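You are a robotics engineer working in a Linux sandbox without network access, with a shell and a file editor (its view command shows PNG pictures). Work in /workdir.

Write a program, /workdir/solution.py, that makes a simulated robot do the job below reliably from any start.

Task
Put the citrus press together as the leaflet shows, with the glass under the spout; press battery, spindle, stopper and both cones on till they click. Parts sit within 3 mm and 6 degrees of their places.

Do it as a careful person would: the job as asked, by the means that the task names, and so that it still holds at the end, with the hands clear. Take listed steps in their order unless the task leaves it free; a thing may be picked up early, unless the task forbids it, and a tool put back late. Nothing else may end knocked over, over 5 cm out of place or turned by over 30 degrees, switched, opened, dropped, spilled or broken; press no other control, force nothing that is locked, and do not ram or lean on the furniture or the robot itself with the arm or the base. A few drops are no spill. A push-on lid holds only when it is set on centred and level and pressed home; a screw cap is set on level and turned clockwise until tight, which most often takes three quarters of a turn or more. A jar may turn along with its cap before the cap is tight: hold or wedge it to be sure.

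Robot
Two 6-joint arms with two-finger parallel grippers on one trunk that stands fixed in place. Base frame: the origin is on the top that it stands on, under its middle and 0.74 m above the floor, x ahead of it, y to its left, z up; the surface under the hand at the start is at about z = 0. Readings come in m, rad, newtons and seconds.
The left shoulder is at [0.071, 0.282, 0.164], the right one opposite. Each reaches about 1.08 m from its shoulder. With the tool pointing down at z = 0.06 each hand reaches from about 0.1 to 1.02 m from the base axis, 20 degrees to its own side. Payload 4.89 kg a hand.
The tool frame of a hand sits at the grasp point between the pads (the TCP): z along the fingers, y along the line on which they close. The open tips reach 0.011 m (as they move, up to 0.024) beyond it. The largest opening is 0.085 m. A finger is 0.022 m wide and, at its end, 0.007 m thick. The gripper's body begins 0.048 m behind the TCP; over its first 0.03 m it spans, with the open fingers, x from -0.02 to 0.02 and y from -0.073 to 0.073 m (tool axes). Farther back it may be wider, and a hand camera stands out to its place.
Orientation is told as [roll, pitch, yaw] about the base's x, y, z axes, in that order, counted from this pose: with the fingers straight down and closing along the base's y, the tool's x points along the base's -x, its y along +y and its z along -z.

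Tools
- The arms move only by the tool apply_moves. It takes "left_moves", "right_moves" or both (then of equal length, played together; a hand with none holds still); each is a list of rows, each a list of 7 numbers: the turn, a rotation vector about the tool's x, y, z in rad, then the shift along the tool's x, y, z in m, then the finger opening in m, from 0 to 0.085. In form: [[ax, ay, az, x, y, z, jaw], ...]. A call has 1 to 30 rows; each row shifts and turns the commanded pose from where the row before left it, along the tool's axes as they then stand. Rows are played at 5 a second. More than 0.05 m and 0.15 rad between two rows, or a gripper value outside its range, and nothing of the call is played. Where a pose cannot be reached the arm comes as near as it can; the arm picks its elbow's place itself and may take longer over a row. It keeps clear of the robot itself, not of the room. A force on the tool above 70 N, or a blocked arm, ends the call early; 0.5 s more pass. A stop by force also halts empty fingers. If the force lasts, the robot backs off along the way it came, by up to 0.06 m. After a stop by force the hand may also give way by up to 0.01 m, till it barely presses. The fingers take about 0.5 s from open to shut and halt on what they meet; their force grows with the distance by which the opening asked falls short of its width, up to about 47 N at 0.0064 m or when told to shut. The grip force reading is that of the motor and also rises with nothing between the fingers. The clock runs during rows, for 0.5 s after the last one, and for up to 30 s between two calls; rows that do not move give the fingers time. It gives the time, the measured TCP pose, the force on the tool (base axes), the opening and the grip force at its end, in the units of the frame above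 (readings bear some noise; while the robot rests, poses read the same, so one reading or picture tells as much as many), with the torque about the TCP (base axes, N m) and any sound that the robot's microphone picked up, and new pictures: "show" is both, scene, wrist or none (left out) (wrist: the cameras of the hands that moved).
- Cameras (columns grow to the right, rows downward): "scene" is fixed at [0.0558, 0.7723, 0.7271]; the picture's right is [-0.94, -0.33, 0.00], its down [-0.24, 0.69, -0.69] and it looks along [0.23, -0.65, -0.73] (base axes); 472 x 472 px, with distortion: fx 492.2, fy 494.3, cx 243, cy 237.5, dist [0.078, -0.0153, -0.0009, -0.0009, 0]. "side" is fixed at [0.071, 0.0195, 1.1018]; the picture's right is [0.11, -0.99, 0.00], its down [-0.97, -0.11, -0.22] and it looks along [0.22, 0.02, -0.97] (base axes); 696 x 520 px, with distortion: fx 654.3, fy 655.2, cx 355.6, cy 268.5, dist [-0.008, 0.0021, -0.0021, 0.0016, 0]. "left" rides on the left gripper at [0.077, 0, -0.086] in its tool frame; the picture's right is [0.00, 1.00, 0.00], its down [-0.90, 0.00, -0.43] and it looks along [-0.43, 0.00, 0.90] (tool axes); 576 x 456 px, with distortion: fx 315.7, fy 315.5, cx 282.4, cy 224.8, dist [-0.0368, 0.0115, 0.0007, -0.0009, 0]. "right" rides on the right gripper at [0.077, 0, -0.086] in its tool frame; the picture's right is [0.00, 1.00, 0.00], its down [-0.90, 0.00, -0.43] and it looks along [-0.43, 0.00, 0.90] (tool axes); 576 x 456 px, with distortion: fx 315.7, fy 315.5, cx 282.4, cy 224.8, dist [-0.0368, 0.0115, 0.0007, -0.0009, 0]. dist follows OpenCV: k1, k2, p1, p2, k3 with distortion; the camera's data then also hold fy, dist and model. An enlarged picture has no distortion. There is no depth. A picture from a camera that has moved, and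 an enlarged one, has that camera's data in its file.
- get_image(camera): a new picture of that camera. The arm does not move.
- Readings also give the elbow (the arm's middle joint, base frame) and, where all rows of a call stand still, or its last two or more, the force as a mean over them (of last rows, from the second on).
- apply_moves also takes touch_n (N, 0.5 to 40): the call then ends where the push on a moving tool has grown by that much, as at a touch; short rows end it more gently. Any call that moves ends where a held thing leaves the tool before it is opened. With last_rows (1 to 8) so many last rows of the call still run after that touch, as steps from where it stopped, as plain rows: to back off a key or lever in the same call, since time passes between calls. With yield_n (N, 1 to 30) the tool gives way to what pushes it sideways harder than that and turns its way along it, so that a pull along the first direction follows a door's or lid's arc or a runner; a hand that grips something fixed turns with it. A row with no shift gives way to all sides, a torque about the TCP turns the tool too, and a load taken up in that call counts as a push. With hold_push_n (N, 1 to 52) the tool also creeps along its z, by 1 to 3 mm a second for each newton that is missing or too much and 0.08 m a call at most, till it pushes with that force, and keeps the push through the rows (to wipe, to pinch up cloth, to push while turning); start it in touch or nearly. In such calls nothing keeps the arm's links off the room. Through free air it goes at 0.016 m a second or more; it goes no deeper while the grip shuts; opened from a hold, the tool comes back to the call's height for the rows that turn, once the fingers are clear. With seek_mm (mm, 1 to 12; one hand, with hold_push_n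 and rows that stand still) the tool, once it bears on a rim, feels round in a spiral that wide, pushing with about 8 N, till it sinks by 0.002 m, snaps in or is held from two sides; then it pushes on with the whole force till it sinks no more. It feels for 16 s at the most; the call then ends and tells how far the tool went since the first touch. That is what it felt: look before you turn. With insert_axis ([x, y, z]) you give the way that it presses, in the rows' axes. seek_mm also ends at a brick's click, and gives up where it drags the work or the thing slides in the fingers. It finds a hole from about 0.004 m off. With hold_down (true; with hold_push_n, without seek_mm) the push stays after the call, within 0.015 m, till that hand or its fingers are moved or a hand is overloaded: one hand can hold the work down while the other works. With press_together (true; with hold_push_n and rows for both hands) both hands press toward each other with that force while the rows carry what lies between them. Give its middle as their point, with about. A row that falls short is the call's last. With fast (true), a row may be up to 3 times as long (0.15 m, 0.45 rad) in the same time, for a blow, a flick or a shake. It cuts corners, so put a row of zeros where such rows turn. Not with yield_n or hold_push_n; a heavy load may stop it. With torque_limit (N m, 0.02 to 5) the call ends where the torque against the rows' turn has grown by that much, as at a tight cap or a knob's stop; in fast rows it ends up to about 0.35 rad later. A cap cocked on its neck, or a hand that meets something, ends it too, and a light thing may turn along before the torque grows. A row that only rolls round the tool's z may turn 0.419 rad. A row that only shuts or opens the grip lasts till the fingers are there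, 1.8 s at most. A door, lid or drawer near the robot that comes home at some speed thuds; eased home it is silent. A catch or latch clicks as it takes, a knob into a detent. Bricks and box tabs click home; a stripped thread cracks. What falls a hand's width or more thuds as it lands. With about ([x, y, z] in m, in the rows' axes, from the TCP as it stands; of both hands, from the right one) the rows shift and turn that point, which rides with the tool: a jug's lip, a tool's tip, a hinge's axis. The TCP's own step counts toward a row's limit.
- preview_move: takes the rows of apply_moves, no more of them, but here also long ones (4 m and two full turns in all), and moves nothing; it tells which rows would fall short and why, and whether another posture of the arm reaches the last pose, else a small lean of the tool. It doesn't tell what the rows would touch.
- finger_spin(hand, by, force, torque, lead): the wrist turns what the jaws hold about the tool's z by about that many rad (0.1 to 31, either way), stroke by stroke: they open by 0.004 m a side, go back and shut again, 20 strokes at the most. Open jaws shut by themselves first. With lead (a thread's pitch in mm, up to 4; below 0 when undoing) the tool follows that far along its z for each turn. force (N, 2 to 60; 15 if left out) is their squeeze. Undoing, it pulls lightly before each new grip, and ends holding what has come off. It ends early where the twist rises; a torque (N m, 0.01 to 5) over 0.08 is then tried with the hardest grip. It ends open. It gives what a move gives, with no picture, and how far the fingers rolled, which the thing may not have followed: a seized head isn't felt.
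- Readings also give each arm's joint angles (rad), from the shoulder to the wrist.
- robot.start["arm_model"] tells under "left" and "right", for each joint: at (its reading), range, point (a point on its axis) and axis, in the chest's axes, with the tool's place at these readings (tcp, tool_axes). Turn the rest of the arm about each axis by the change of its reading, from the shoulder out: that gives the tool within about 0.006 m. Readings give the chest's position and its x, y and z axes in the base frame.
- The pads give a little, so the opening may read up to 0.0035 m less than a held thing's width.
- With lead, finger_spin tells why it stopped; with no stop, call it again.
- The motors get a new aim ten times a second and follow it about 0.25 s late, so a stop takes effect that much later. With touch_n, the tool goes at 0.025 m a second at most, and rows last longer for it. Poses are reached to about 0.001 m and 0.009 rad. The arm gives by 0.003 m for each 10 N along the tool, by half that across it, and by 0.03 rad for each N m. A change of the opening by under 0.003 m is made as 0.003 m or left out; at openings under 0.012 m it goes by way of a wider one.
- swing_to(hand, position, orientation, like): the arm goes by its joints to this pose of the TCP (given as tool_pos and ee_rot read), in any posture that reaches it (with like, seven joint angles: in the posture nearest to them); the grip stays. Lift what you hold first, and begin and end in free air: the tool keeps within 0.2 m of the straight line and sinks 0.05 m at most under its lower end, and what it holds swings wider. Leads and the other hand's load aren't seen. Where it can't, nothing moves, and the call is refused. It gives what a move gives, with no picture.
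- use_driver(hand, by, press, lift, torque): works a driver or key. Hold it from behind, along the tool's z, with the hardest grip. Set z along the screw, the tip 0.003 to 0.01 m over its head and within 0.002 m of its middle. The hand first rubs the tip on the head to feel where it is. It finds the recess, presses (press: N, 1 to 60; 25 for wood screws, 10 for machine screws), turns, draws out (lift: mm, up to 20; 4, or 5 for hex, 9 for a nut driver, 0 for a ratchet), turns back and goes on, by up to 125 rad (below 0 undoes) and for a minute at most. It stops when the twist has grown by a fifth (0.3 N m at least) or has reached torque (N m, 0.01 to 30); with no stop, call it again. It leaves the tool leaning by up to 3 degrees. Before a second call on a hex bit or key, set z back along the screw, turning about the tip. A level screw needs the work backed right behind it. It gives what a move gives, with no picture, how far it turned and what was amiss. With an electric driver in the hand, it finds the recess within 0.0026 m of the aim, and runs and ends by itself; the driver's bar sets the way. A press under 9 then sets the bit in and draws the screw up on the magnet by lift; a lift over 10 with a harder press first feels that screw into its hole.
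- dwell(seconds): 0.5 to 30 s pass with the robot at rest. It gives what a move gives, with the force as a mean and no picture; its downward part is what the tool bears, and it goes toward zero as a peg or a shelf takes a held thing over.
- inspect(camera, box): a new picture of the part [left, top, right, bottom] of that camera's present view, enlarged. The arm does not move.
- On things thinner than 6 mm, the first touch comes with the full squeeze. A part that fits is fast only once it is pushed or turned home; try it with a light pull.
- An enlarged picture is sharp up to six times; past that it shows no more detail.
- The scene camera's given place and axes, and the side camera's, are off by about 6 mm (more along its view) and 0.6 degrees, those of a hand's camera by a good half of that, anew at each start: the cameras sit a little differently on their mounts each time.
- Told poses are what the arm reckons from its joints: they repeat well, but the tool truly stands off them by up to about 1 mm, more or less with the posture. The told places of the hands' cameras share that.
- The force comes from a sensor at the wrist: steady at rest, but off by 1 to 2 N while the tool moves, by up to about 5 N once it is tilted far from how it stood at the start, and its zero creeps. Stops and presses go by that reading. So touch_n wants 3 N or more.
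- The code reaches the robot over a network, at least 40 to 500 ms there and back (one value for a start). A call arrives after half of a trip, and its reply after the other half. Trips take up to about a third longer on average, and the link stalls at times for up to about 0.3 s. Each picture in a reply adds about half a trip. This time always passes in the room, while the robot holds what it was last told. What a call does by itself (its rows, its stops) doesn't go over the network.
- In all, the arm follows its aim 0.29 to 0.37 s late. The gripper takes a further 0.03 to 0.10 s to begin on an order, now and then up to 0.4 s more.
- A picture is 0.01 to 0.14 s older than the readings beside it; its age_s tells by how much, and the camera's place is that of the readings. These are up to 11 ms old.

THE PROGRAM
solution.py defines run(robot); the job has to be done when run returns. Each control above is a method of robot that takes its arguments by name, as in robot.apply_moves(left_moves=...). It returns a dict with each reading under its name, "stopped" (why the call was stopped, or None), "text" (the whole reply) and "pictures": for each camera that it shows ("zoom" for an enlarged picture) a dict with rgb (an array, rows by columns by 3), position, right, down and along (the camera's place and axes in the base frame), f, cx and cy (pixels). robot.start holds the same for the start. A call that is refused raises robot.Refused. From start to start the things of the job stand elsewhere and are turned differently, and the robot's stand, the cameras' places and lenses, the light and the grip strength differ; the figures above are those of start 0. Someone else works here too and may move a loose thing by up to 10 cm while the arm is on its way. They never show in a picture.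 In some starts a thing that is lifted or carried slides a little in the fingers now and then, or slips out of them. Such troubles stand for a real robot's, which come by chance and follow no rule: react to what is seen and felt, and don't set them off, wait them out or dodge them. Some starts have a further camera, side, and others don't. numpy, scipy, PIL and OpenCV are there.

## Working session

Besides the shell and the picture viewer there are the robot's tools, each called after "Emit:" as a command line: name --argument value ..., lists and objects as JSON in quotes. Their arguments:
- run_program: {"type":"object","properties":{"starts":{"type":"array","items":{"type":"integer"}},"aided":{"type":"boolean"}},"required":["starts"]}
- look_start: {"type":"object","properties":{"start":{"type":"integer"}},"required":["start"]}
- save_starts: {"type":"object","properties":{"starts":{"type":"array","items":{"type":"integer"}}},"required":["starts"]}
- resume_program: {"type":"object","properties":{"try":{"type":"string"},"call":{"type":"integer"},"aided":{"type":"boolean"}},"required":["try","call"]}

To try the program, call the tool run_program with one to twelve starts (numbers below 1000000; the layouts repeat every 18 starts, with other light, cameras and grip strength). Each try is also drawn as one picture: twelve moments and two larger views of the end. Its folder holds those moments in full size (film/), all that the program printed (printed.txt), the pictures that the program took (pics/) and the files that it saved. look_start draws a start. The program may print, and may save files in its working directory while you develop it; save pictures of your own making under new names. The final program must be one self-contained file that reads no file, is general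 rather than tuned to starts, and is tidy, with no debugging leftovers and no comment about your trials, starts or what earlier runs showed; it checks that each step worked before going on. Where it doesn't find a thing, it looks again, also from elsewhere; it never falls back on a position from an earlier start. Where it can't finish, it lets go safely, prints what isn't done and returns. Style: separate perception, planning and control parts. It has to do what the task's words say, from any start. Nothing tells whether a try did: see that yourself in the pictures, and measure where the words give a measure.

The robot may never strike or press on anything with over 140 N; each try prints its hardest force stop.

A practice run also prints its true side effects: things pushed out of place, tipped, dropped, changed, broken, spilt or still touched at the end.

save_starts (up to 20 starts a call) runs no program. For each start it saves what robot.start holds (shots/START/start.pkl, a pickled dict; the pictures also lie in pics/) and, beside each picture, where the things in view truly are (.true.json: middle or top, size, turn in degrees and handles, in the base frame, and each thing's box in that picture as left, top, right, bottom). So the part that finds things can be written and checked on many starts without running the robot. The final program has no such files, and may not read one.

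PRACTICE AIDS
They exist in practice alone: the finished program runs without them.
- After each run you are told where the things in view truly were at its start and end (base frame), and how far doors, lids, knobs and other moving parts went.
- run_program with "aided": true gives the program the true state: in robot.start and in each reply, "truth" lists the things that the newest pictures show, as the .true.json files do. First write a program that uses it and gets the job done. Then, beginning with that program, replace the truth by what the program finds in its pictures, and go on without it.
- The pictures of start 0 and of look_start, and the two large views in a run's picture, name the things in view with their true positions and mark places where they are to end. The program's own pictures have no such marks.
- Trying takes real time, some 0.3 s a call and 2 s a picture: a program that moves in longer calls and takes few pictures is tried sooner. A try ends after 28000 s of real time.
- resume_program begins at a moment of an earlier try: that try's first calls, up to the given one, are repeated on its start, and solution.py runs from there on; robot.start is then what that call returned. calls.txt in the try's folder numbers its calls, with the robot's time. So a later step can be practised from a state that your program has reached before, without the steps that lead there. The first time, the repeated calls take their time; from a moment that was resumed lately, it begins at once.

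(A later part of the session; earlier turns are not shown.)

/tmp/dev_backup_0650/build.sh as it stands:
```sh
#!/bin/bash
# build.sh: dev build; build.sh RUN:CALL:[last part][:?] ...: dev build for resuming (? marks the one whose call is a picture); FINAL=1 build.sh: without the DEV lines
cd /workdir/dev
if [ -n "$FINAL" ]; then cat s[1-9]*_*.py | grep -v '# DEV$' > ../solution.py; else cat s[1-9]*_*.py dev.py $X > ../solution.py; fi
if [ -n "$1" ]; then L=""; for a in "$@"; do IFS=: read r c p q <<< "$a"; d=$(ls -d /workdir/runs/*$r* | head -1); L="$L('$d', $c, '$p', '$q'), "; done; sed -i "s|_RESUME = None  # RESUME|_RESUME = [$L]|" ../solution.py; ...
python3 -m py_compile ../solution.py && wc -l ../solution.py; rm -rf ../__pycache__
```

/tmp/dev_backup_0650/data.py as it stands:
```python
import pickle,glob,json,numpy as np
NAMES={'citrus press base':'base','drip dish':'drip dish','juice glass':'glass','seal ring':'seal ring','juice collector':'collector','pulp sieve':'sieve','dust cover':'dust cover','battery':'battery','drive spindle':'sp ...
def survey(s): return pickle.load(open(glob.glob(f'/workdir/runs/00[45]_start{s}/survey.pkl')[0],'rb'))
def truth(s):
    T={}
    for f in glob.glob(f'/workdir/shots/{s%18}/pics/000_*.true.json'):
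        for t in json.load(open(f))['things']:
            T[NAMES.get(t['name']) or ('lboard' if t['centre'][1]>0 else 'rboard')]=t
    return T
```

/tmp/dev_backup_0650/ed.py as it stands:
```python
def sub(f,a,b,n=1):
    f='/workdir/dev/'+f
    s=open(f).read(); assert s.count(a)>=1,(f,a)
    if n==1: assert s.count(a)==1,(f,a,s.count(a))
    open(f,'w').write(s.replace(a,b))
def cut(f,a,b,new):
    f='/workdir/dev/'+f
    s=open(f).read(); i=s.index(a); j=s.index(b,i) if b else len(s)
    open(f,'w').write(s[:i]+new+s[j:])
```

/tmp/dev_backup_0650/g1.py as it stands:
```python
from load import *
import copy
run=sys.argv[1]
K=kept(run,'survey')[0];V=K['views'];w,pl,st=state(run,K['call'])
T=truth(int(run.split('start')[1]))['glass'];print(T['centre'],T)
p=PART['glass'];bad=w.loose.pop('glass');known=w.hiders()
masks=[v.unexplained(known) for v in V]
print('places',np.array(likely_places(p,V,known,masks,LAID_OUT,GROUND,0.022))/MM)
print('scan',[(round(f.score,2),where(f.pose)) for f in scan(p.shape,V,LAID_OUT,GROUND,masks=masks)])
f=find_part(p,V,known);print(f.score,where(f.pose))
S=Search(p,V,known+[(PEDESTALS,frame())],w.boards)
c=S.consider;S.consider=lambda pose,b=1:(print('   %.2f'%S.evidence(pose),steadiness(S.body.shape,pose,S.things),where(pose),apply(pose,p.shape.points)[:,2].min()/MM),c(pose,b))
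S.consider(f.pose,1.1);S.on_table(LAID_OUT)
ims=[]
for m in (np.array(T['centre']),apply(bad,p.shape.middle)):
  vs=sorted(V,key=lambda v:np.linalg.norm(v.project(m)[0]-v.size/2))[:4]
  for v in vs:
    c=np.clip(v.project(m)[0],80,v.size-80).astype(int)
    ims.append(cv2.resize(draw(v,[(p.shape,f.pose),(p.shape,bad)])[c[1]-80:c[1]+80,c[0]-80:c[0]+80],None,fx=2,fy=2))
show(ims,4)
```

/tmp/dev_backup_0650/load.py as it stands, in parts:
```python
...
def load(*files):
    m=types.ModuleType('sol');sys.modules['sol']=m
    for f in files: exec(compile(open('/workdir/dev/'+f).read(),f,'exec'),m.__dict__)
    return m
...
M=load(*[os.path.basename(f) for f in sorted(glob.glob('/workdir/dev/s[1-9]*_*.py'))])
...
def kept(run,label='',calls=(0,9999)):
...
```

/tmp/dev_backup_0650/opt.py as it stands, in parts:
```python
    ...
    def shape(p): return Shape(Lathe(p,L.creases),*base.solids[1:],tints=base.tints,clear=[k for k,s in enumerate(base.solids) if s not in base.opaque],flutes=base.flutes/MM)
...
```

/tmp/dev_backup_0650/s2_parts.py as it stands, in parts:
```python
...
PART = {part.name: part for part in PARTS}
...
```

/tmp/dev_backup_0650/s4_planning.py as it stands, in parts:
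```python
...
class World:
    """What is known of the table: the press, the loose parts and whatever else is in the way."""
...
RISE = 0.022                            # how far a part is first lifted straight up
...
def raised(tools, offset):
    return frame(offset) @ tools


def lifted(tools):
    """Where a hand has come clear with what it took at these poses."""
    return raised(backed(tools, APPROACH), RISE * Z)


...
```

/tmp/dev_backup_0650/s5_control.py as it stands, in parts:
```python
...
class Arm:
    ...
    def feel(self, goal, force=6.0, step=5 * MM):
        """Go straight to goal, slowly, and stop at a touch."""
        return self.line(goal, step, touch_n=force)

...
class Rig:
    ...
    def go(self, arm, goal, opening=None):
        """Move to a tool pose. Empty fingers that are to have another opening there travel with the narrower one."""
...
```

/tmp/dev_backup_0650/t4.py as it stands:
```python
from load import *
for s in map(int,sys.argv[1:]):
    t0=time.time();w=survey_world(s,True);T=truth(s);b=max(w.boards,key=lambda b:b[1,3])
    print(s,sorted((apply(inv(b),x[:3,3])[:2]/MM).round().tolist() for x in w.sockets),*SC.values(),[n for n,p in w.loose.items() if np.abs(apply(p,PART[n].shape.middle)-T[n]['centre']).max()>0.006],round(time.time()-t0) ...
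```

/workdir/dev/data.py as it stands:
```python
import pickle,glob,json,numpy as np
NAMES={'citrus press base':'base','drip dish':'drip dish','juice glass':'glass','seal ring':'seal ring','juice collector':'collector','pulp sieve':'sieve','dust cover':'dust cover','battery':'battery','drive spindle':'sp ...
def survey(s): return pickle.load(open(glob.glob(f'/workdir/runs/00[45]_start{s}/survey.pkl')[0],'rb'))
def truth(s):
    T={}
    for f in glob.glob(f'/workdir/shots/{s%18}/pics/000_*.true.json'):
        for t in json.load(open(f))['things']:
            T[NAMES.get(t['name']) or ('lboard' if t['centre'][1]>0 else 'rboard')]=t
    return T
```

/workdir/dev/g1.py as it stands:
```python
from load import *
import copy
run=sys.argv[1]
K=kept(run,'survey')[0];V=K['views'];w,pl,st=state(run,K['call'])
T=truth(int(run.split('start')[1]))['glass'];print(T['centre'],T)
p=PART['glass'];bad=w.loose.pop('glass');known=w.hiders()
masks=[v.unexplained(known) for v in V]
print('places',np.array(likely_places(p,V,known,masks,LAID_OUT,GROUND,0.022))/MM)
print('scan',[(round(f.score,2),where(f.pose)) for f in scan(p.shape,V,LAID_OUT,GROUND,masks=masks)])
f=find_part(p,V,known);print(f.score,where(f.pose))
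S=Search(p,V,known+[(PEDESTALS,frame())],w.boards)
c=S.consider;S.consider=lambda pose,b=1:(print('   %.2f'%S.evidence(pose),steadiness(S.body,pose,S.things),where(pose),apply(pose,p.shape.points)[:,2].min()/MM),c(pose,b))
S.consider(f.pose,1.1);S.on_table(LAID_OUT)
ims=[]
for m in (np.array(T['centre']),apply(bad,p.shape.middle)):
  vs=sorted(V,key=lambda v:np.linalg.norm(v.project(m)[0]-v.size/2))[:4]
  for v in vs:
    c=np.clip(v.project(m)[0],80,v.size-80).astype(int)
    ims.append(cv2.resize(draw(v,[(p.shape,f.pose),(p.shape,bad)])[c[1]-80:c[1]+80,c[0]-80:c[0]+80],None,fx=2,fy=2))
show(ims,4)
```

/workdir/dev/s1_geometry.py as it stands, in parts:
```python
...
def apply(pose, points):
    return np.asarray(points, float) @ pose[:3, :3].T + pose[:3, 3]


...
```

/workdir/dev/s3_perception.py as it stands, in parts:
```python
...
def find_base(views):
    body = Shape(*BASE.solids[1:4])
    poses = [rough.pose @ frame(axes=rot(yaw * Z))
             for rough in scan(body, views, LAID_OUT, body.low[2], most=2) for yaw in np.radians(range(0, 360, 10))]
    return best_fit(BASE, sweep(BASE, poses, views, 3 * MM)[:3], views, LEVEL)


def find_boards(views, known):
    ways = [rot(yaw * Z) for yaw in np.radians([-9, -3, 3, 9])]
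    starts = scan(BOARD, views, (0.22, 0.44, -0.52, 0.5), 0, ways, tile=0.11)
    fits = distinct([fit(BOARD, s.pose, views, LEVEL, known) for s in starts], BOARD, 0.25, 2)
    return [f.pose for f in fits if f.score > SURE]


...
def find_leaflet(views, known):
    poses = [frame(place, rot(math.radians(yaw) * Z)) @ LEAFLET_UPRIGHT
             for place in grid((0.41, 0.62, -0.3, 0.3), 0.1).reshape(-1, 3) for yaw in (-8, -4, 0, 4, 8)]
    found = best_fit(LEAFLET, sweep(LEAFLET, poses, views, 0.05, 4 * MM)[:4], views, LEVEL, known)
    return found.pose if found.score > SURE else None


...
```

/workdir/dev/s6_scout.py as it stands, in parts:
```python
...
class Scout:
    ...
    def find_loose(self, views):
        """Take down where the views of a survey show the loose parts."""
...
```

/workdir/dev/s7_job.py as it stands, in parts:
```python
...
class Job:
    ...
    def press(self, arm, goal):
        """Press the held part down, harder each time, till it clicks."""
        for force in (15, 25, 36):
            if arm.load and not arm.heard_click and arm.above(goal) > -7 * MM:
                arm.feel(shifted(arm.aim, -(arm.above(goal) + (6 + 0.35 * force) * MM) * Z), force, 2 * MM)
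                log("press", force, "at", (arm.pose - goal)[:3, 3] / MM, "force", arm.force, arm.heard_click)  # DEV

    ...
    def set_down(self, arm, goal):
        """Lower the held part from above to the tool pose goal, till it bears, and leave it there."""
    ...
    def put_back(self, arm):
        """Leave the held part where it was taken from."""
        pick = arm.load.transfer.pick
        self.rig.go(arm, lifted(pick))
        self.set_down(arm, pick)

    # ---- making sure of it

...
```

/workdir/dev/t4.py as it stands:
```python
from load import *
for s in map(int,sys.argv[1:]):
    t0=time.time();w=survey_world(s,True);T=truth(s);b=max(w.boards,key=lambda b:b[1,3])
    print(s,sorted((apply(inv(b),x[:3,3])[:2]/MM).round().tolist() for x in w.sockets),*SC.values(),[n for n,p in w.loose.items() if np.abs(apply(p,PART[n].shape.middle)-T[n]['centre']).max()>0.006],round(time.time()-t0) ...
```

```bash
cd /workdir; cat > /tmp/e5.py <<'E'
from ed import *
f='s7_job.py'
sub(f,'''        self.rig.go(arm, lifted(pick))
        self.set_down(arm, pick)
''','''        self.rig.go(arm, lifted(pick))
        arm.feel(raised(pick, RISE * Z))
        self.set_down(arm, pick)
''')
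E
dev/r /tmp/e5.py; dev/build.sh; (dev/r gs.py q $(seq 0 2 102) > /tmp/new_a.txt 2>&1 & dev/r gs.py q $(seq 1 2 102) > /tmp/new_b.txt 2>&1; wait); cat /tmp/new_a.txt /tmp/new_b.txt | sort -n | awk '{printf "%s | ", $0; if (NR%3==0) print ""}'
```

```text
2640 ../solution.py
0 drip dish 0.88>0.88 s1.2 = 3s | 1 drip dish 0.75>0.76 s1.2 = 5s | 2 glass 0.58>0.58 s1.2 = 4s | 
3 spindle 0.57>0.57 s1.2 = 2s | 4 battery 0.59>0.59 s1.2 = 2s | 5 drip dish 0.82>0.82 s1.2 = 5s | 
6 glass 0.42>0.42 s1.2 = 6s | 7 spindle 0.00>0.15 s0.9 DIFF 543 177 t177 2s | 8 seal ring 0.82>0.82 s1.2 = 1s | 
9 collector 0.93>0.93 s1.2 = 3s | 10 stopper 0.59>0.59 s1.2 = 1s | 11 sieve 0.90>0.91 s1.2 = 4s | 
12 small con 0.70>0.70 s1.2 = 1s | 13 large con 0.55>0.55 s1.2 = 1s | 14 dust cove 0.52>0.52 s1.2 = 4s | 
15 battery 0.55>0.55 s1.2 = 2s | 16 drip dish 0.88>0.88 s1.2 = 4s | 17 glass 0.65>0.64 s1.2 = 4s | 
18 spindle 0.63>0.63 s1.2 = 3s | 19 seal ring 0.82>0.82 s1.2 = 2s | 20 collector 0.04>0.27 s0.9 DIFF 63 180 t0 9s | 
21 battery 0.42>0.44 s1.2 DIFF 12 180 t90 2s | 22 drip dish 0.85>0.85 s1.2 = 5s | 23 glass 0.71>0.71 s1.2 = 4s | 
24 spindle 0.54>0.54 s1.2 = 2s | 25 seal ring 0.72>0.72 s1.2 = 1s | 26 collector 0.81>0.82 s1.2 = 4s | 
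27 battery 0.66>0.66 s1.2 = 2s | 28 drip dish 0.87>0.87 s1.2 = 5s | 29 glass 0.38>0.38 s1.2 = 5s | 
30 spindle 0.43>0.43 s1.2 = 5s | 31 seal ring 0.71>0.69 s1.2 = 1s | 32 collector 0.84>0.85 s1.2 = 3s | 
33 stopper 0.70>0.70 s1.2 = 1s | 34 sieve 0.82>0.82 s1.2 = 4s | 35 small con 0.66>0.66 s1.2 = 1s | 
36 large con 0.41>0.41 s0.9 = 1s | 37 dust cove 0.54>0.55 s1.2 = 2s | 38 spindle 0.51>0.51 s1.2 = 3s | 
39 seal ring 0.81>0.77 s1.2 = 1s | 40 dust cove 0.55>0.55 s1.2 = 4s | 41 drip dish 0.89>0.89 s1.2 = 5s | 
42 drip dish 0.84>0.84 s1.2 = 4s | 43 drip dish 0.80>0.80 s1.2 = 3s | 44 large con 0.72>0.72 s1.2 = 1s | 
45 battery 0.18>0.50 s1.2 DIFF 24 90 t90 2s | 46 drip dish 0.68>0.81 s1.2 DIFF 2 178 t2 3s | 47 glass 0.74>0.75 s1.2 = 4s | 
48 spindle 0.47>0.47 s1.2 = 4s | 49 battery 0.61>0.61 s1.2 = 2s | 50 drip dish 0.90>0.90 s1.2 = 3s | 
51 glass 0.68>0.68 s1.2 = 5s | 52 spindle 0.51>0.52 s1.2 = 3s | 53 seal ring 0.70>0.70 s1.2 = 2s | 
54 collector 0.27>0.28 s0.9 DIFF 228 22 t0 12s | 55 battery 0.44>0.44 s1.2 = 2s | 56 drip dish 0.90>0.90 s1.2 = 5s | 
57 glass 0.41>0.41 s1.2 = 6s | 58 spindle 0.53>0.54 s1.2 = 3s | 59 seal ring 0.71>0.72 s1.2 = 1s | 
60 collector 0.95>0.95 s1.2 = 3s | 61 stopper 0.67>0.67 s1.2 = 1s | 62 sieve 0.86>0.86 s1.2 = 7s | 
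63 sieve 0.92>0.92 s1.2 = 5s | 64 small con 0.73>0.73 s1.2 = 1s | 65 large con 0.68>0.68 s1.2 = 2s | 
66 dust cove 0.24>0.49 s1.2 DIFF 14 22 t146 6s | 67 battery 0.59>0.59 s1.2 = 2s | 68 drip dish 0.86>0.86 s1.2 = 4s | 
69 glass 0.56>0.56 s1.2 = 5s | 70 spindle 0.50>0.50 s1.2 = 5s | 71 seal ring 0.80>0.80 s1.2 = 1s | 
72 collector 0.62>0.63 s0.9 = 5s | 73 stopper 0.68>0.69 s1.2 = 1s | 74 sieve 0.90>0.90 s1.2 = 3s | 
75 small con 0.00>0.47 s1.2 DIFF 160 94 t83 6s | 76 large con 0.46>0.52 s1.2 DIFF 17 21 t0 1s | 77 dust cove 0.29>0.55 s1.2 DIFF 28 156 t146 6s | 
78 battery 0.56>0.56 s1.2 = 2s | 79 drip dish 0.76>0.76 s1.2 = 5s | 80 drip dish 0.87>0.87 s1.2 = 3s | 
81 glass 0.64>0.64 s1.2 = 5s | 82 glass 0.64>0.64 s1.2 = 4s | 83 spindle 0.52>0.52 s1.2 = 2s | 
84 seal ring 0.36>0.69 s1.2 DIFF 12 101 t91 1s | 85 collector 0.91>0.91 s1.2 = 3s | 86 stopper 0.66>0.66 s1.2 = 1s | 
87 sieve 0.74>0.74 s1.2 = 4s | 88 small con 0.29>0.41 s1.2 DIFF 28 138 t42 2s | 89 large con 0.02>0.02 s0.9 DIFF 30 108 t119 3s | 
90 dust cove 0.04>0.51 s1.2 DIFF 217 143 t146 3s | 91 battery 0.57>0.57 s1.2 = 2s | 92 drip dish 0.84>0.84 s1.2 = 4s | 
93 glass 0.60>0.60 s1.2 = 4s | 94 spindle 0.05>0.40 s1.2 DIFF 151 97 t96 8s | 95 spindle 0.40>0.42 s1.2 DIFF 6 6 t96 12s | 
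96 collector 0.00>0.94 s1.2 DIFF 307 90 t90 16s | 97 stopper 0.30>0.36 s1.2 DIFF 9 91 t90 5s | 98 battery 0.39>0.67 s1.2 = 7s | 
99 drip dish 0.90>0.90 s1.2 = 7s | 100 collector 0.35>0.95 s1.2 DIFF 724 180 t0 15s | 101 seal ring 0.00>0.66 s1.2 DIFF 495 89 t89 2s | 
102 spindle 0.00>0.44 s1.2 DIFF 368 96 t96 14s | 
```

```bash
cd /tmp/dev_backup_0650; sed -i 's#/workdir/dev/#/tmp/dev_backup_0650/#g' load.py; OMP_NUM_THREADS=1 python3 gs.py q 7 20 36 54 72 89 97 > /tmp/old.txt 2>&1 & cd /workdir; dev/r t4.py $(seq 0 8) > /tmp/a.txt 2>&1; wait; cat /tmp/old.txt /tmp/a.txt
```

```text
7 spindle 0.00>0.20 s1.2 DIFF 543 177 t177 3s
20 collector 0.04>0.27 s0.9 DIFF 63 180 t0 11s
36 large con 0.41>0.41 s0.9 = 1s
54 collector 0.27>0.28 s0.9 DIFF 228 22 t0 11s
72 collector 0.62>0.63 s0.9 = 5s
89 large con 0.02>0.02 s0.9 DIFF 30 108 t119 3s
97 stopper 0.30>0.36 s1.2 DIFF 9 91 t90 6s
Traceback (most recent call last):
  File "/workdir/dev/t4.py", line 3, in <module>
    t0=time.time();w=survey_world(s,True);T=truth(s);b=max(w.boards,key=lambda b:b[1,3])
                     ~~~~~~~~~~~~^^^^^^^^
  File "/workdir/dev/load.py", line 28, in survey_world
    V=survey_views(s);w.base=find_base(V).pose
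  File "/workdir/dev/load.py", line 13, in survey_views
    for d in survey(s): v=View(d['p'],mounts[d['h']],d['T'],[(finger_shape(d['jaw']),d['T'])]);v.h=d['h'];V.append(v)
             ~~~~~~^^^
  File "/workdir/dev/data.py", line 3, in survey
    def survey(s): return pickle.load(open(glob.glob(f'/workdir/runs/00[45]_start{s}/survey.pkl')[0],'rb'))
                                           ~~~~~~~~~~~~~~~~~~~~~~~~~~~~~~~~~~~~~~~~~~~~~~~~~~~~~~^^^
IndexError: list index out of range
```

```bash
cd /workdir; (dev/r t4.py $(seq 9 13) > /tmp/a.txt 2>&1 & dev/r t4.py $(seq 14 17) > /tmp/b.txt 2>&1; wait); cat /tmp/a.txt /tmp/b.txt; dev/r g1.py 042_start112 | tail -12
```

```text
Traceback (most recent call last):
  File "/workdir/dev/t4.py", line 3, in <module>
    t0=time.time();w=survey_world(s,True);T=truth(s);b=max(w.boards,key=lambda b:b[1,3])
                     ~~~~~~~~~~~~^^^^^^^^
  File "/workdir/dev/load.py", line 28, in survey_world
    V=survey_views(s);w.base=find_base(V).pose
  File "/workdir/dev/load.py", line 13, in survey_views
    for d in survey(s): v=View(d['p'],mounts[d['h']],d['T'],[(finger_shape(d['jaw']),d['T'])]);v.h=d['h'];V.append(v)
             ~~~~~~^^^
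  File "/workdir/dev/data.py", line 3, in survey
    def survey(s): return pickle.load(open(glob.glob(f'/workdir/runs/00[45]_start{s}/survey.pkl')[0],'rb'))
                                           ~~~~~~~~~~~~~~~~~~~~~~~~~~~~~~~~~~~~~~~~~~~~~~~~~~~~~~^^^
IndexError: list index out of range
Traceback (most recent call last):
  File "/workdir/dev/t4.py", line 3, in <module>
    t0=time.time();w=survey_world(s,True);T=truth(s);b=max(w.boards,key=lambda b:b[1,3])
                     ~~~~~~~~~~~~^^^^^^^^
  File "/workdir/dev/load.py", line 28, in survey_world
    V=survey_views(s);w.base=find_base(V).pose
  File "/workdir/dev/load.py", line 13, in survey_views
    for d in survey(s): v=View(d['p'],mounts[d['h']],d['T'],[(finger_shape(d['jaw']),d['T'])]);v.h=d['h'];V.append(v)
             ~~~~~~^^^
  File "/workdir/dev/data.py", line 3, in survey
    def survey(s): return pickle.load(open(glob.glob(f'/workdir/runs/00[45]_start{s}/survey.pkl')[0],'rb'))
                                           ~~~~~~~~~~~~~~~~~~~~~~~~~~~~~~~~~~~~~~~~~~~~~~~~~~~~~~^^^
IndexError: list index out of range
0.31533852219581604 [ 416.1  -462.25    8.53] tilt 17.3 yaw 0.0
   0.41 1.2 [ 416.1  -462.25    8.53] tilt 17.3 yaw 0.0 0.8224109634577007
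   0.26 0.9 [128.81 382.1   77.17] tilt 142.8 yaw -61.0 3.368423583607963
   0.16 0.9 [249.58 630.49  78.93] tilt 144.7 yaw 90.0 4.44226109084607
   0.24 0.9 [160.68 630.47  79.03] tilt 144.7 yaw 90.0 4.547119169676261
   0.15 0.6 [134.77 381.57  24.98] tilt 56.9 yaw 132.3 3.263018559337853
   0.25 0.9 [109.76 414.07   7.91] tilt 28.5 yaw -59.4 -4.465047592099142
   0.14 0.6 [148.64 391.92  28.63] tilt 59.1 yaw 154.2 6.321332279138968
   0.14 0.9 [157.36 583.12  17.53] tilt 35.5 yaw 90.0 2.4352543794152886
   0.14 0.9 [249.5  580.85  19.07] tilt 35.5 yaw 90.0 3.97223978178113
   0.31 1.2 [ 63.17 418.68  26.01] tilt 88.5 yaw 24.7 0.023535686035362074
   0.08 0.6 [292.96 569.53  66.15] tilt 118.3 yaw -73.6 7.809725624436416
```

```bash
cd /workdir; cat > dev/g5.py <<'E'
from load import *
import types
for d in sys.argv[1:]:
    run=os.path.basename(d);t0=time.time()
    K=kept(run,'survey')[0];V=K['views'];T=truth(int(run.split('start')[1]))
    w=World();w.base=find_base(V).pose;w.boards=find_boards(V,w.press());w.leaflet=find_leaflet(V,w.press())
    sc=[];M.log=lambda *a:sc.append('%d'%(100*a[1])) if a[0] in PART else None
    s=Scout(types.SimpleNamespace(loaded=None),w);s.surveys=1;s.find_loose(V)
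    print(run,len(w.boards),len(w.sockets),*sc,s.missed or '',[n for n in PART if n not in w.loose or np.abs(apply(w.loose[n],PART[n].shape.middle)-T[n]['centre']).max()>0.006],round(time.time()-t0),flush=True)
E
(dev/r g5.py $(sed -n '1~2p' /tmp/runs.txt) > /tmp/a.txt 2>&1 & dev/r g5.py $(sed -n '2~2p' /tmp/runs.txt) > /tmp/b.txt 2>&1; wait); cat /tmp/a.txt /tmp/b.txt | sort
```

```text
Still running in the background as job /tmp/bash_jobs.1000/c01ecd96ac04 (pid 13840).
```

```bash
cat /tmp/bash_jobs.1000/c01ecd96ac04/stdout
```

```text
031_start84 2 2 71 73 62 54 67 60 65 53 65 42 49  [] 57
031_start85 2 1 73 75 50 53 49 69 65 63 58 40 44  [] 56
031_start86 2 2 70 74 57 58 71 66 66 61 72 45 46  [] 58
031_start87 2 1 70 77 51 57 69 68 68 63 72 42 44  [] 59
031_start88 2 2 69 72 56 61 78 69 65 60 69 46 44  [] 57
031_start89 2 2 67 71 58 67 76 72 63 58 71 55 60  [] 61
039_start90 2 2 69 76 50 57 75 70 67 56 67 58 48  [] 60
039_start91 2 2 69 66 55 60 74 76 66 63 71 46 64  [] 59
039_start92 2 2 72 74 62 61 76 78 67 64 70 52 53  [] 58
039_start93 2 2 73 74 65 60 78 69 63 61 73 43 58  [] 57
039_start94 2 2 76 74 61 59 77 76 64 66 65 36 44  [] 51
039_start95 2 2 67 73 59 75 72 79 72 66 69 34 47  [] 52
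040_start100 2 2 72 76 61 60 73 69 61 55 65 48 50  [] 50
040_start101 2 2 69 65 49 73 77 79 70 66 63 41 47  [] 49
040_start102 2 2 73 70 61 64 75 77 67 64 71 46 61  [] 50
040_start103 2 2 73 75 50 62 59 77 72 57 69 50 42  [] 49
040_start104 2 2 66 71 47 63 72 70 65 52 62 51 44  [] 49
040_start105 2 2 70 73 50 56 61 62 56 63 67 47 55  [] 49
040_start106 2 2 68 72 60 69 81 75 65 61 58 39 42  [] 51
040_start107 2 1 69 75 58 64 72 70 63 61 67 46 56  [] 52
040_start96 2 2 69 76 42 62 77 72 72 53 67 43 54  [] 52
040_start97 2 2 65 73 51 62 69 69 59 58 65 50 44  [] 52
040_start98 2 2 67 73 46 53 68 67 54 62 62 44 49  [] 53
040_start99 2 1 72 73 57 65 61 72 61 56 66 44 48  [] 51
042_start108 2 2 69 74 57 55 76 68 61 64 77 59 56  [] 52
042_start109 2 2 70 66 53 56 72 71 70 62 75 45 55  [] 53
042_start110 2 2 68 73 53 59 78 72 67 53 52 44 39  [] 50
042_start111 2 2 71 72 62 71 83 75 69 60 65 42 34  [] 50
042_start112 2 2 75 71 57 60 78 79 68 62 54 37 45 {'glass'} [] 61
042_start113 2 2 68 75 51 73 75 72 65 61 77 44 39  [] 50
```

Emit:
run_program --starts '[112,130,148,114,115,116,117,118,119,120,121,122]'

```text
start 112: the program ran to its end; ended at 944 s after 471 calls; force stops 0; side effects: none; picture: runs/043_start112/film.png
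truly, at the start (base frame, m): citrus press base middle [0.278, -0.084, 0.053], turned -79.0 degrees; drip dish middle [0.218, -0.402, 0.015], turned -90.0 degrees; juice glass middle [0.427, -0.462, 0.042], turned 32.0 degrees; seal ring middle [0.158, 0.295, 0.01], turned 155.0 degrees; juice collector middle [0.332, 0.152, 0.025], turned 180.0 degrees; pulp sieve middle [0.404, 0.306, 0.022], turned -126.0 degrees; dust cover middle [0.335, -0.288, 0.039], turned 92.0 degrees; battery middle [0.27, -0.473, 0.018], turned 44.0 degrees; drive spindle middle [0.447, 0.031, 0.008], turned 133.0 degrees; spout stopper middle [0.243, 0.252, 0.02], turned 172.0 degrees; small cone middle [0.229, -0.304, 0.027], turned -127.0 degrees; large cone middle [0.315, -0.392, 0.032], turned -90.0 degrees; citrus press leaflet middle [0.565, -0.004, 0.133], turned -92.0 degrees; citrus press parts board middle [0.29, 0.207, 0.011], turned -90.0 degrees
truly, at the end (base frame, m): citrus press base middle [0.278, -0.084, 0.053], turned -79.0 degrees; drip dish middle [0.293, -0.161, 0.019], turned 169.0 degrees; juice glass middle [0.292, -0.162, 0.051], turned 101.0 degrees; seal ring middle [0.274, -0.063, 0.105], turned 171.0 degrees; juice collector middle [0.277, -0.078, 0.117], turned -76.0 degrees; pulp sieve middle [0.273, -0.063, 0.134], turned 165.0 degrees; dust cover middle [0.274, -0.064, 0.168], turned 139.0 degrees; battery middle [0.259, 0.012, 0.047], turned 101.0 degrees; drive spindle middle [0.274, -0.063, 0.119], turned 120.0 degrees; spout stopper middle [0.292, -0.14, 0.115], turned -107.0 degrees; small cone middle [0.274, -0.063, 0.145], turned -11.0 degrees; large cone middle [0.274, -0.063, 0.153], turned -35.0 degrees
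sieve: it has slid in the fingers
sieve: it sits askew
The press is put together.

start 130: the program ran to its end; ended at 838 s after 475 calls; force stops 0; side effects: none; picture: runs/043_start130/film.png
truly, at the start (base frame, m): citrus press base middle [0.278, -0.084, 0.053], turned -79.0 degrees; drip dish middle [0.218, -0.402, 0.015], turned -90.0 degrees; juice glass middle [0.427, -0.462, 0.042], turned 32.0 degrees; seal ring middle [0.158, 0.295, 0.01], turned 155.0 degrees; juice collector middle [0.332, 0.152, 0.025], turned 180.0 degrees; pulp sieve middle [0.404, 0.306, 0.022], turned -126.0 degrees; dust cover middle [0.335, -0.288, 0.039], turned 92.0 degrees; battery middle [0.27, -0.473, 0.018], turned 44.0 degrees; drive spindle middle [0.447, 0.031, 0.008], turned 133.0 degrees; spout stopper middle [0.243, 0.252, 0.02], turned 172.0 degrees; small cone middle [0.229, -0.304, 0.027], turned -127.0 degrees; large cone middle [0.315, -0.392, 0.032], turned -90.0 degrees; citrus press leaflet middle [0.565, -0.004, 0.133], turned -92.0 degrees; citrus press parts board middle [0.29, 0.207, 0.011], turned -90.0 degrees
truly, at the end (base frame, m): citrus press base middle [0.278, -0.084, 0.053], turned -79.0 degrees; drip dish middle [0.293, -0.161, 0.019], turned 150.0 degrees; juice glass middle [0.293, -0.161, 0.051], turned 102.0 degrees; seal ring middle [0.274, -0.063, 0.105], turned 158.0 degrees; juice collector middle [0.276, -0.079, 0.117], turned -79.0 degrees; pulp sieve middle [0.273, -0.064, 0.134], turned 172.0 degrees; dust cover middle [0.273, -0.063, 0.168], turned 141.0 degrees; battery middle [0.259, 0.012, 0.047], turned 101.0 degrees; drive spindle middle [0.274, -0.063, 0.119], turned 118.0 degrees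; spout stopper middle [0.288, -0.142, 0.115], turned -135.0 degrees; small cone middle [0.274, -0.063, 0.145], turned -16.0 degrees; large cone middle [0.274, -0.063, 0.153], turned -33.0 degrees
stopper: it isn't where it was
The press is put together.

start 148: the program ran to its end; ended at 791 s after 442 calls; force stops 0; side effects: none; picture: runs/043_start148/film.png
truly, at the start (base frame, m): citrus press base middle [0.278, -0.084, 0.053], turned -79.0 degrees; drip dish middle [0.218, -0.402, 0.015], turned -90.0 degrees; juice glass middle [0.427, -0.462, 0.042], turned 32.0 degrees; seal ring middle [0.158, 0.295, 0.01], turned 155.0 degrees; juice collector middle [0.332, 0.152, 0.025], turned 180.0 degrees; pulp sieve middle [0.404, 0.306, 0.022], turned -126.0 degrees; dust cover middle [0.335, -0.288, 0.039], turned 92.0 degrees; battery middle [0.27, -0.473, 0.018], turned 44.0 degrees; drive spindle middle [0.447, 0.031, 0.008], turned 133.0 degrees; spout stopper middle [0.243, 0.252, 0.02], turned 172.0 degrees; small cone middle [0.229, -0.304, 0.027], turned -127.0 degrees; large cone middle [0.315, -0.392, 0.032], turned -90.0 degrees; citrus press leaflet middle [0.565, -0.004, 0.133], turned -92.0 degrees; citrus press parts board middle [0.29, 0.207, 0.011], turned -90.0 degrees
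truly, at the end (base frame, m): citrus press base middle [0.278, -0.084, 0.053], turned -79.0 degrees; drip dish middle [0.293, -0.161, 0.019], turned 158.0 degrees; juice glass middle [0.293, -0.161, 0.051], turned 102.0 degrees; seal ring middle [0.274, -0.063, 0.105], turned 162.0 degrees; juice collector middle [0.277, -0.079, 0.117], turned -79.0 degrees; pulp sieve middle [0.273, -0.063, 0.134], turned 175.0 degrees; dust cover middle [0.273, -0.063, 0.168], turned 137.0 degrees; battery middle [0.259, 0.012, 0.047], turned 101.0 degrees; drive spindle middle [0.274, -0.063, 0.119], turned 120.0 degrees; spout stopper middle [0.289, -0.141, 0.115], turned -36.0 degrees; small cone middle [0.274, -0.063, 0.145], turned -9.0 degrees; large cone middle [0.274, -0.063, 0.153], turned -71.0 degrees
The press is put together.

start 114: the program ran to its end; ended at 856 s after 472 calls; force stops 0; side effects: none; picture: runs/043_start114/film.png
truly, at the start (base frame, m): citrus press base middle [0.289, 0.019, 0.053], turned 157.0 degrees; drip dish middle [0.211, -0.3, 0.014], turned -163.0 degrees; juice glass middle [0.396, -0.386, 0.044], turned -47.0 degrees; seal ring middle [0.211, 0.224, 0.01], turned 0.0 degrees; juice collector middle [0.381, 0.291, 0.025], turned -176.0 degrees; pulp sieve middle [0.297, 0.415, 0.022], turned -176.0 degrees; dust cover middle [0.402, -0.191, 0.039], turned -90.0 degrees; battery middle [0.21, -0.193, 0.017], turned 180.0 degrees; drive spindle middle [0.283, 0.315, 0.016], turned 32.0 degrees; spout stopper middle [0.388, 0.156, 0.012], turned -3.0 degrees; small cone middle [0.225, -0.394, 0.027], turned -94.0 degrees; large cone middle [0.304, -0.301, 0.032], turned 174.0 degrees; citrus press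 leaflet middle [0.598, 0.1, 0.133], turned -88.0 degrees; citrus press parts board middle [0.336, 0.343, 0.011], turned -86.0 degrees; citrus press parts board middle [0.34, -0.277, 0.004], turned -90.0 degrees
truly, at the end (base frame, m): citrus press base middle [0.289, 0.019, 0.053], turned 157.0 degrees; drip dish middle [0.216, 0.05, 0.019], turned 88.0 degrees; juice glass middle [0.216, 0.049, 0.051], turned -29.0 degrees; seal ring middle [0.309, 0.011, 0.105], turned 30.0 degrees; juice collector middle [0.293, 0.017, 0.117], turned 158.0 degrees; pulp sieve middle [0.307, 0.01, 0.134], turned 74.0 degrees; dust cover middle [0.307, 0.011, 0.168], turned -66.0 degrees; battery middle [0.379, -0.018, 0.047], turned -23.0 degrees; drive spindle middle [0.309, 0.011, 0.119], turned 38.0 degrees; spout stopper middle [0.234, 0.04, 0.115], turned -41.0 degrees; small cone middle [0.309, 0.011, 0.145], turned 44.0 degrees; large cone middle [0.309, 0.011, 0.153], turned -142.0 degrees
glass: it isn't where it was
seal ring: it has slid in the fingers
The press is put together.

start 115: the program ran to its end; ended at 895 s after 505 calls; force stops 0; side effects: none; picture: runs/043_start115/film.png
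truly, at the start (base frame, m): citrus press base middle [0.32, -0.08, 0.053], turned -163.0 degrees; drip dish middle [0.256, -0.364, 0.015], turned -54.0 degrees; juice glass middle [0.454, -0.49, 0.044], turned 15.0 degrees; seal ring middle [0.217, 0.148, 0.013], turned 92.0 degrees; juice collector middle [0.378, 0.14, 0.025], turned 179.0 degrees; pulp sieve middle [0.383, 0.279, 0.022], turned -91.0 degrees; dust cover middle [0.402, -0.291, 0.039], turned -90.0 degrees; battery middle [0.224, -0.283, 0.018], turned -133.0 degrees; drive spindle middle [0.226, 0.225, 0.016], turned 16.0 degrees; spout stopper middle [0.28, 0.309, 0.02], turned -56.0 degrees; small cone middle [0.298, -0.245, 0.027], turned -115.0 degrees; large cone middle [0.365, -0.392, 0.032], turned -90.0 degrees; citrus press leaflet middle [0.626, -0.139, 0.133], turned -91.0 degrees; citrus press parts board middle [0.34, -0.377, 0.004], turned -90.0 degrees; citrus press parts board middle [0.337, 0.195, 0.011], turned -91.0 degrees
truly, at the end (base frame, m): citrus press base middle [0.32, -0.08, 0.053], turned -163.0 degrees; drip dish middle [0.244, -0.102, 0.019], turned 103.0 degrees; juice glass middle [0.243, -0.103, 0.051], turned 91.0 degrees; seal ring middle [0.34, -0.074, 0.105], turned 16.0 degrees; juice collector middle [0.323, -0.079, 0.117], turned -163.0 degrees; pulp sieve middle [0.34, -0.074, 0.134], turned -133.0 degrees; dust cover middle [0.34, -0.075, 0.168], turned -59.0 degrees; battery middle [0.413, -0.053, 0.047], turned 17.0 degrees; drive spindle middle [0.34, -0.074, 0.119], turned 28.0 degrees; spout stopper middle [0.262, -0.097, 0.115], turned -56.0 degrees; small cone middle [0.34, -0.074, 0.145], turned -96.0 degrees; large cone middle [0.34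, -0.074, 0.153], turned -39.0 degrees
drip dish: stopped in row 3 (left hand): the held thing left the tool; the commanded pose is now the 
collector: it sits askew
collector: it doesn't go in
The press is put together.

start 116: the program ran to its end; ended at 861 s after 451 calls; force stops 0; side effects: none; picture: runs/043_start116/film.png
truly, at the start (base frame, m): citrus press base middle [0.311, 0.065, 0.053], turned -90.0 degrees; drip dish middle [0.268, -0.252, 0.015], turned -90.0 degrees; juice glass middle [0.462, -0.337, 0.044], turned 169.0 degrees; seal ring middle [0.234, 0.41, 0.013], turned 98.0 degrees; juice collector middle [0.378, 0.302, 0.025], turned 179.0 degrees; pulp sieve middle [0.446, 0.465, 0.022], turned 143.0 degrees; dust cover middle [0.402, -0.141, 0.039], turned -90.0 degrees; battery middle [0.221, -0.337, 0.018], turned -143.0 degrees; drive spindle middle [0.246, 0.479, 0.016], turned -87.0 degrees; spout stopper middle [0.431, 0.178, 0.012], turned -124.0 degrees; small cone middle [0.222, -0.144, 0.027], turned -110.0 degrees; large cone middle [0.365, -0.242, 0.032], turned -90.0 degrees; citrus press leaflet middle [0.59, -0.007, 0.133], turned -89.0 degrees; citrus press parts board middle [0.337, 0.358, 0.011], turned -91.0 degrees; citrus press parts board middle [0.34, -0.227, 0.004], turned -90.0 degrees
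truly, at the end (base frame, m): citrus press base middle [0.311, 0.065, 0.053], turned -90.0 degrees; drip dish middle [0.311, -0.014, 0.019], turned 59.0 degrees; juice glass middle [0.311, -0.013, 0.051], turned -121.0 degrees; seal ring middle [0.311, 0.086, 0.105], turned 89.0 degrees; juice collector middle [0.31, 0.07, 0.117], turned -90.0 degrees; pulp sieve middle [0.31, 0.086, 0.134], turned 74.0 degrees; dust cover middle [0.31, 0.086, 0.168], turned -68.0 degrees; battery middle [0.311, 0.162, 0.048], turned 90.0 degrees; drive spindle middle [0.311, 0.086, 0.119], turned 83.0 degrees; spout stopper middle [0.31, 0.006, 0.115], turned -168.0 degrees; small cone middle [0.311, 0.086, 0.145], turned -93.0 degrees; large cone middle [0.311, 0.086, 0.153], turned -60.0 degrees
drip dish: it isn't where it was
stopper: it has slid in the fingers
The press is put together.

start 117: the program ran to its end; ended at 1049 s after 495 calls; force stops 0; side effects: none; picture: runs/043_start117/film.png
truly, at the start (base frame, m): citrus press base middle [0.313, -0.097, 0.053], turned -172.0 degrees; drip dish middle [0.213, -0.377, 0.014], turned 117.0 degrees; juice glass middle [0.449, -0.419, 0.044], turned 32.0 degrees; seal ring middle [0.288, 0.322, 0.013], turned -110.0 degrees; juice collector middle [0.377, 0.154, 0.025], turned 178.0 degrees; pulp sieve middle [0.454, 0.291, 0.022], turned -106.0 degrees; dust cover middle [0.405, -0.271, 0.039], turned -92.0 degrees; battery middle [0.285, -0.453, 0.018], turned -109.0 degrees; drive spindle middle [0.36, 0.317, 0.016], turned 139.0 degrees; spout stopper middle [0.424, 0.025, 0.012], turned 123.0 degrees; small cone middle [0.305, -0.269, 0.027], turned -178.0 degrees; large cone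 middle [0.365, -0.371, 0.032], turned -92.0 degrees; citrus press leaflet middle [0.607, -0.057, 0.133], turned -90.0 degrees; citrus press parts board middle [0.338, 0.211, 0.011], turned -92.0 degrees; citrus press parts board middle [0.341, -0.355, 0.004], turned -92.0 degrees
truly, at the end (base frame, m): citrus press base middle [0.313, -0.097, 0.053], turned -172.0 degrees; drip dish middle [0.234, -0.109, 0.019], turned -42.0 degrees; juice glass middle [0.235, -0.108, 0.051], turned 88.0 degrees; seal ring middle [0.334, -0.093, 0.105], turned -139.0 degrees; juice collector middle [0.318, -0.096, 0.117], turned -171.0 degrees; pulp sieve middle [0.333, -0.093, 0.134], turned -144.0 degrees; dust cover middle [0.333, -0.095, 0.168], turned -60.0 degrees; battery middle [0.409, -0.083, 0.047], turned 8.0 degrees; drive spindle middle [0.334, -0.094, 0.119], turned -54.0 degrees; spout stopper middle [0.256, -0.106, 0.115], turned 111.0 degrees; small cone middle [0.334, -0.094, 0.145], turned 171.0 degrees; large cone middle [0.334, -0.094, 0.153], turned -37.0 degrees
small cone: it isn't where it was
The press is put together.

start 118: the program ran to its end; ended at 860 s after 424 calls; force stops 0; side effects: none; picture: runs/043_start118/film.png
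truly, at the start (base frame, m): citrus press base middle [0.361, -0.078, 0.053], turned -98.0 degrees; drip dish middle [0.206, -0.437, 0.013], turned -110.0 degrees; juice glass middle [0.455, -0.426, 0.044], turned -176.0 degrees; seal ring middle [0.228, 0.274, 0.013], turned 58.0 degrees; juice collector middle [0.371, 0.166, 0.025], turned 176.0 degrees; pulp sieve middle [0.462, 0.304, 0.022], turned -167.0 degrees; dust cover middle [0.403, -0.275, 0.039], turned -93.0 degrees; battery middle [0.378, -0.488, 0.018], turned 112.0 degrees; drive spindle middle [0.307, 0.299, 0.016], turned -51.0 degrees; spout stopper middle [0.243, 0.042, 0.012], turned -123.0 degrees; small cone middle [0.262, -0.318, 0.027], turned -27.0 degrees; large cone middle [0.365, -0.392, 0.032], turned -90.0 degrees; citrus press leaflet middle [0.613, -0.043, 0.133], turned -86.0 degrees; citrus press parts board middle [0.34, -0.377, 0.004], turned -90.0 degrees; citrus press parts board middle [0.334, 0.223, 0.011], turned -94.0 degrees
truly, at the end (base frame, m): citrus press base middle [0.361, -0.078, 0.053], turned -98.0 degrees; drip dish middle [0.35, -0.156, 0.019], turned -177.0 degrees; juice glass middle [0.351, -0.156, 0.051], turned -105.0 degrees; seal ring middle [0.364, -0.057, 0.105], turned 45.0 degrees; juice collector middle [0.361, -0.074, 0.117], turned -97.0 degrees; pulp sieve middle [0.364, -0.057, 0.134], turned 142.0 degrees; dust cover middle [0.364, -0.057, 0.168], turned -59.0 degrees; battery middle [0.374, 0.018, 0.047], turned 82.0 degrees; drive spindle middle [0.364, -0.057, 0.119], turned 21.0 degrees; spout stopper middle [0.353, -0.137, 0.115], turned -78.0 degrees; small cone middle [0.364, -0.057, 0.145], turned -21.0 degrees; large cone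 middle [0.364, -0.057, 0.153], turned -38.0 degrees
The press is put together.

start 119: the program ran to its end; ended at 815 s after 407 calls; force stops 0; side effects: none; picture: runs/043_start119/film.png
truly, at the start (base frame, m): citrus press base middle [0.297, -0.076, 0.053], turned 158.0 degrees; drip dish middle [0.243, -0.37, 0.015], turned -127.0 degrees; juice glass middle [0.455, -0.466, 0.044], turned 130.0 degrees; seal ring middle [0.243, 0.276, 0.013], turned 138.0 degrees; juice collector middle [0.38, 0.15, 0.025], turned -179.0 degrees; pulp sieve middle [0.4, 0.305, 0.022], turned -108.0 degrees; dust cover middle [0.402, -0.291, 0.039], turned -90.0 degrees; battery middle [0.27, -0.489, 0.04], turned -90.0 degrees; drive spindle middle [0.298, 0.243, 0.016], turned 23.0 degrees; spout stopper middle [0.257, 0.062, 0.02], turned -90.0 degrees; small cone middle [0.305, -0.242, 0.027], turned 92.0 degrees; large cone middle [0.204, -0.265, 0.03], turned -136.0 degrees; citrus press leaflet middle [0.587, -0.107, 0.133], turned -91.0 degrees; citrus press parts board middle [0.34, -0.377, 0.004], turned -90.0 degrees; citrus press parts board middle [0.338, 0.204, 0.011], turned -89.0 degrees
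truly, at the end (base frame, m): citrus press base middle [0.297, -0.076, 0.053], turned 158.0 degrees; drip dish middle [0.225, -0.046, 0.019], turned 3.0 degrees; juice glass middle [0.224, -0.046, 0.051], turned 160.0 degrees; seal ring middle [0.317, -0.084, 0.105], turned 95.0 degrees; juice collector middle [0.302, -0.077, 0.117], turned 159.0 degrees; pulp sieve middle [0.317, -0.084, 0.134], turned -162.0 degrees; dust cover middle [0.316, -0.084, 0.168], turned -60.0 degrees; battery middle [0.387, -0.113, 0.047], turned -22.0 degrees; drive spindle middle [0.317, -0.084, 0.119], turned -7.0 degrees; spout stopper middle [0.243, -0.054, 0.115], turned -73.0 degrees; small cone middle [0.317, -0.084, 0.145], turned 114.0 degrees; large cone middle [0.317, -0.084, 0.153], turned -137.0 degrees
The press is put together.

start 120: the program ran to its end; ended at 934 s after 522 calls; force stops 0; side effects: none; picture: runs/043_start120/film.png
truly, at the start (base frame, m): citrus press base middle [0.322, 0.004, 0.053], turned 15.0 degrees; drip dish middle [0.243, -0.271, 0.015], turned -90.0 degrees; juice glass middle [0.442, -0.341, 0.044], turned 95.0 degrees; seal ring middle [0.207, 0.288, 0.01], turned 104.0 degrees; juice collector middle [0.38, 0.254, 0.025], turned 179.0 degrees; pulp sieve middle [0.37, 0.423, 0.022], turned -59.0 degrees; dust cover middle [0.396, -0.193, 0.039], turned -87.0 degrees; battery middle [0.343, -0.361, 0.018], turned -139.0 degrees; drive spindle middle [0.213, 0.184, 0.014], turned -163.0 degrees; spout stopper middle [0.225, 0.13, 0.012], turned 13.0 degrees; small cone middle [0.262, -0.188, 0.027], turned -87.0 degrees; large cone middle [0.365, -0.296, 0.032], turned -87.0 degrees; citrus press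 leaflet middle [0.611, 0.116, 0.133], turned -94.0 degrees; citrus press parts board middle [0.339, -0.282, 0.004], turned -87.0 degrees; citrus press parts board middle [0.339, 0.31, 0.011], turned -91.0 degrees
truly, at the end (base frame, m): citrus press base middle [0.322, 0.004, 0.053], turned 15.0 degrees; drip dish middle [0.398, 0.025, 0.019], turned -93.0 degrees; juice glass middle [0.398, 0.025, 0.051], turned 143.0 degrees; seal ring middle [0.302, -0.001, 0.105], turned 81.0 degrees; juice collector middle [0.319, 0.003, 0.117], turned 15.0 degrees; pulp sieve middle [0.302, -0.001, 0.134], turned -143.0 degrees; dust cover middle [0.302, -0.002, 0.168], turned -55.0 degrees; battery middle [0.229, -0.022, 0.047], turned -164.0 degrees; drive spindle middle [0.302, -0.001, 0.119], turned -40.0 degrees; spout stopper middle [0.381, 0.019, 0.115], turned 74.0 degrees; small cone middle [0.302, -0.001, 0.145], turned -61.0 degrees; large cone middle [0.302, -0.001, 0.153], turned -35.0 degrees
glass: it has slid in the fingers
sieve: it has slid in the fingers
sieve: it sits askew
dust cover: it has slid in the fingers
The press is put together.

start 121: the program ran to its end; ended at 850 s after 484 calls; force stops 0; side effects: none; picture: runs/043_start121/film.png
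truly, at the start (base frame, m): citrus press base middle [0.239, -0.085, 0.053], turned -107.0 degrees; drip dish middle [0.299, -0.488, 0.015], turned -111.0 degrees; juice glass middle [0.392, -0.419, 0.044], turned 168.0 degrees; seal ring middle [0.161, 0.253, 0.011], turned 6.0 degrees; juice collector middle [0.335, 0.161, 0.025], turned -179.0 degrees; pulp sieve middle [0.318, 0.32, 0.022], turned -16.0 degrees; dust cover middle [0.339, -0.297, 0.039], turned -90.0 degrees; battery middle [0.191, -0.463, 0.018], turned -148.0 degrees; drive spindle middle [0.22, 0.174, 0.016], turned 169.0 degrees; spout stopper middle [0.128, 0.298, 0.012], turned 102.0 degrees; small cone middle [0.225, -0.305, 0.027], turned 105.0 degrees; large cone middle [0.301, -0.398, 0.032], turned -90.0 degrees; citrus press leaflet middle [0.571, -0.106, 0.133], turned -88.0 degrees
truly, at the end (base frame, m): citrus press base middle [0.239, -0.085, 0.053], turned -107.0 degrees; drip dish middle [0.216, -0.16, 0.019], turned -178.0 degrees; juice glass middle [0.216, -0.16, 0.051], turned -129.0 degrees; seal ring middle [0.245, -0.065, 0.105], turned -48.0 degrees; juice collector middle [0.24, -0.081, 0.117], turned -105.0 degrees; pulp sieve middle [0.245, -0.065, 0.134], turned -80.0 degrees; dust cover middle [0.244, -0.065, 0.168], turned -43.0 degrees; battery middle [0.267, 0.008, 0.047], turned 73.0 degrees; drive spindle middle [0.245, -0.065, 0.119], turned 19.0 degrees; spout stopper middle [0.223, -0.142, 0.115], turned -172.0 degrees; small cone middle [0.245, -0.065, 0.145], turned -147.0 degrees; large cone middle [0.245, -0.065, 0.153], turned -77.0 degrees
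seal ring: it has slid in the fingers
seal ring: it has slid in the fingers
The press is put together.

start 122: the program ran to its end; ended at 755 s after 424 calls; force stops 0; side effects: none; picture: runs/043_start122/film.png
truly, at the start (base frame, m): citrus press base middle [0.327, -0.117, 0.053], turned -178.0 degrees; drip dish middle [0.217, -0.404, 0.015], turned 89.0 degrees; juice glass middle [0.295, -0.479, 0.044], turned 83.0 degrees; seal ring middle [0.219, 0.238, 0.013], turned 27.0 degrees; juice collector middle [0.38, 0.129, 0.025], turned -178.0 degrees; pulp sieve middle [0.378, 0.297, 0.022], turned -88.0 degrees; dust cover middle [0.402, -0.291, 0.039], turned -90.0 degrees; battery middle [0.295, -0.289, 0.018], turned 58.0 degrees; drive spindle middle [0.223, 0.115, 0.016], turned -77.0 degrees; spout stopper middle [0.42, 0.029, 0.012], turned -83.0 degrees; small cone middle [0.209, -0.272, 0.025], turned -63.0 degrees; large cone middle [0.365, -0.392, 0.032], turned -90.0 degrees; citrus press leaflet middle [0.613, -0.004, 0.133], turned -91.0 degrees; citrus press parts board middle [0.336, 0.211, 0.011], turned -88.0 degrees; citrus press parts board middle [0.34, -0.377, 0.004], turned -90.0 degrees
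truly, at the end (base frame, m): citrus press base middle [0.327, -0.117, 0.053], turned -178.0 degrees; drip dish middle [0.249, -0.119, 0.019], turned -107.0 degrees; juice glass middle [0.249, -0.12, 0.051], turned 134.0 degrees; seal ring middle [0.348, -0.117, 0.105], turned 6.0 degrees; juice collector middle [0.332, -0.117, 0.117], turned -178.0 degrees; pulp sieve middle [0.348, -0.116, 0.134], turned -121.0 degrees; dust cover middle [0.347, -0.117, 0.168], turned -60.0 degrees; battery middle [0.424, -0.114, 0.047], turned 2.0 degrees; drive spindle middle [0.348, -0.116, 0.119], turned -32.0 degrees; spout stopper middle [0.268, -0.119, 0.115], turned -65.0 degrees; small cone middle [0.348, -0.116, 0.145], turned -80.0 degrees; large cone middle [0.348, -0.116, 0.153], turned -32.0 degrees
The press is put together.
```

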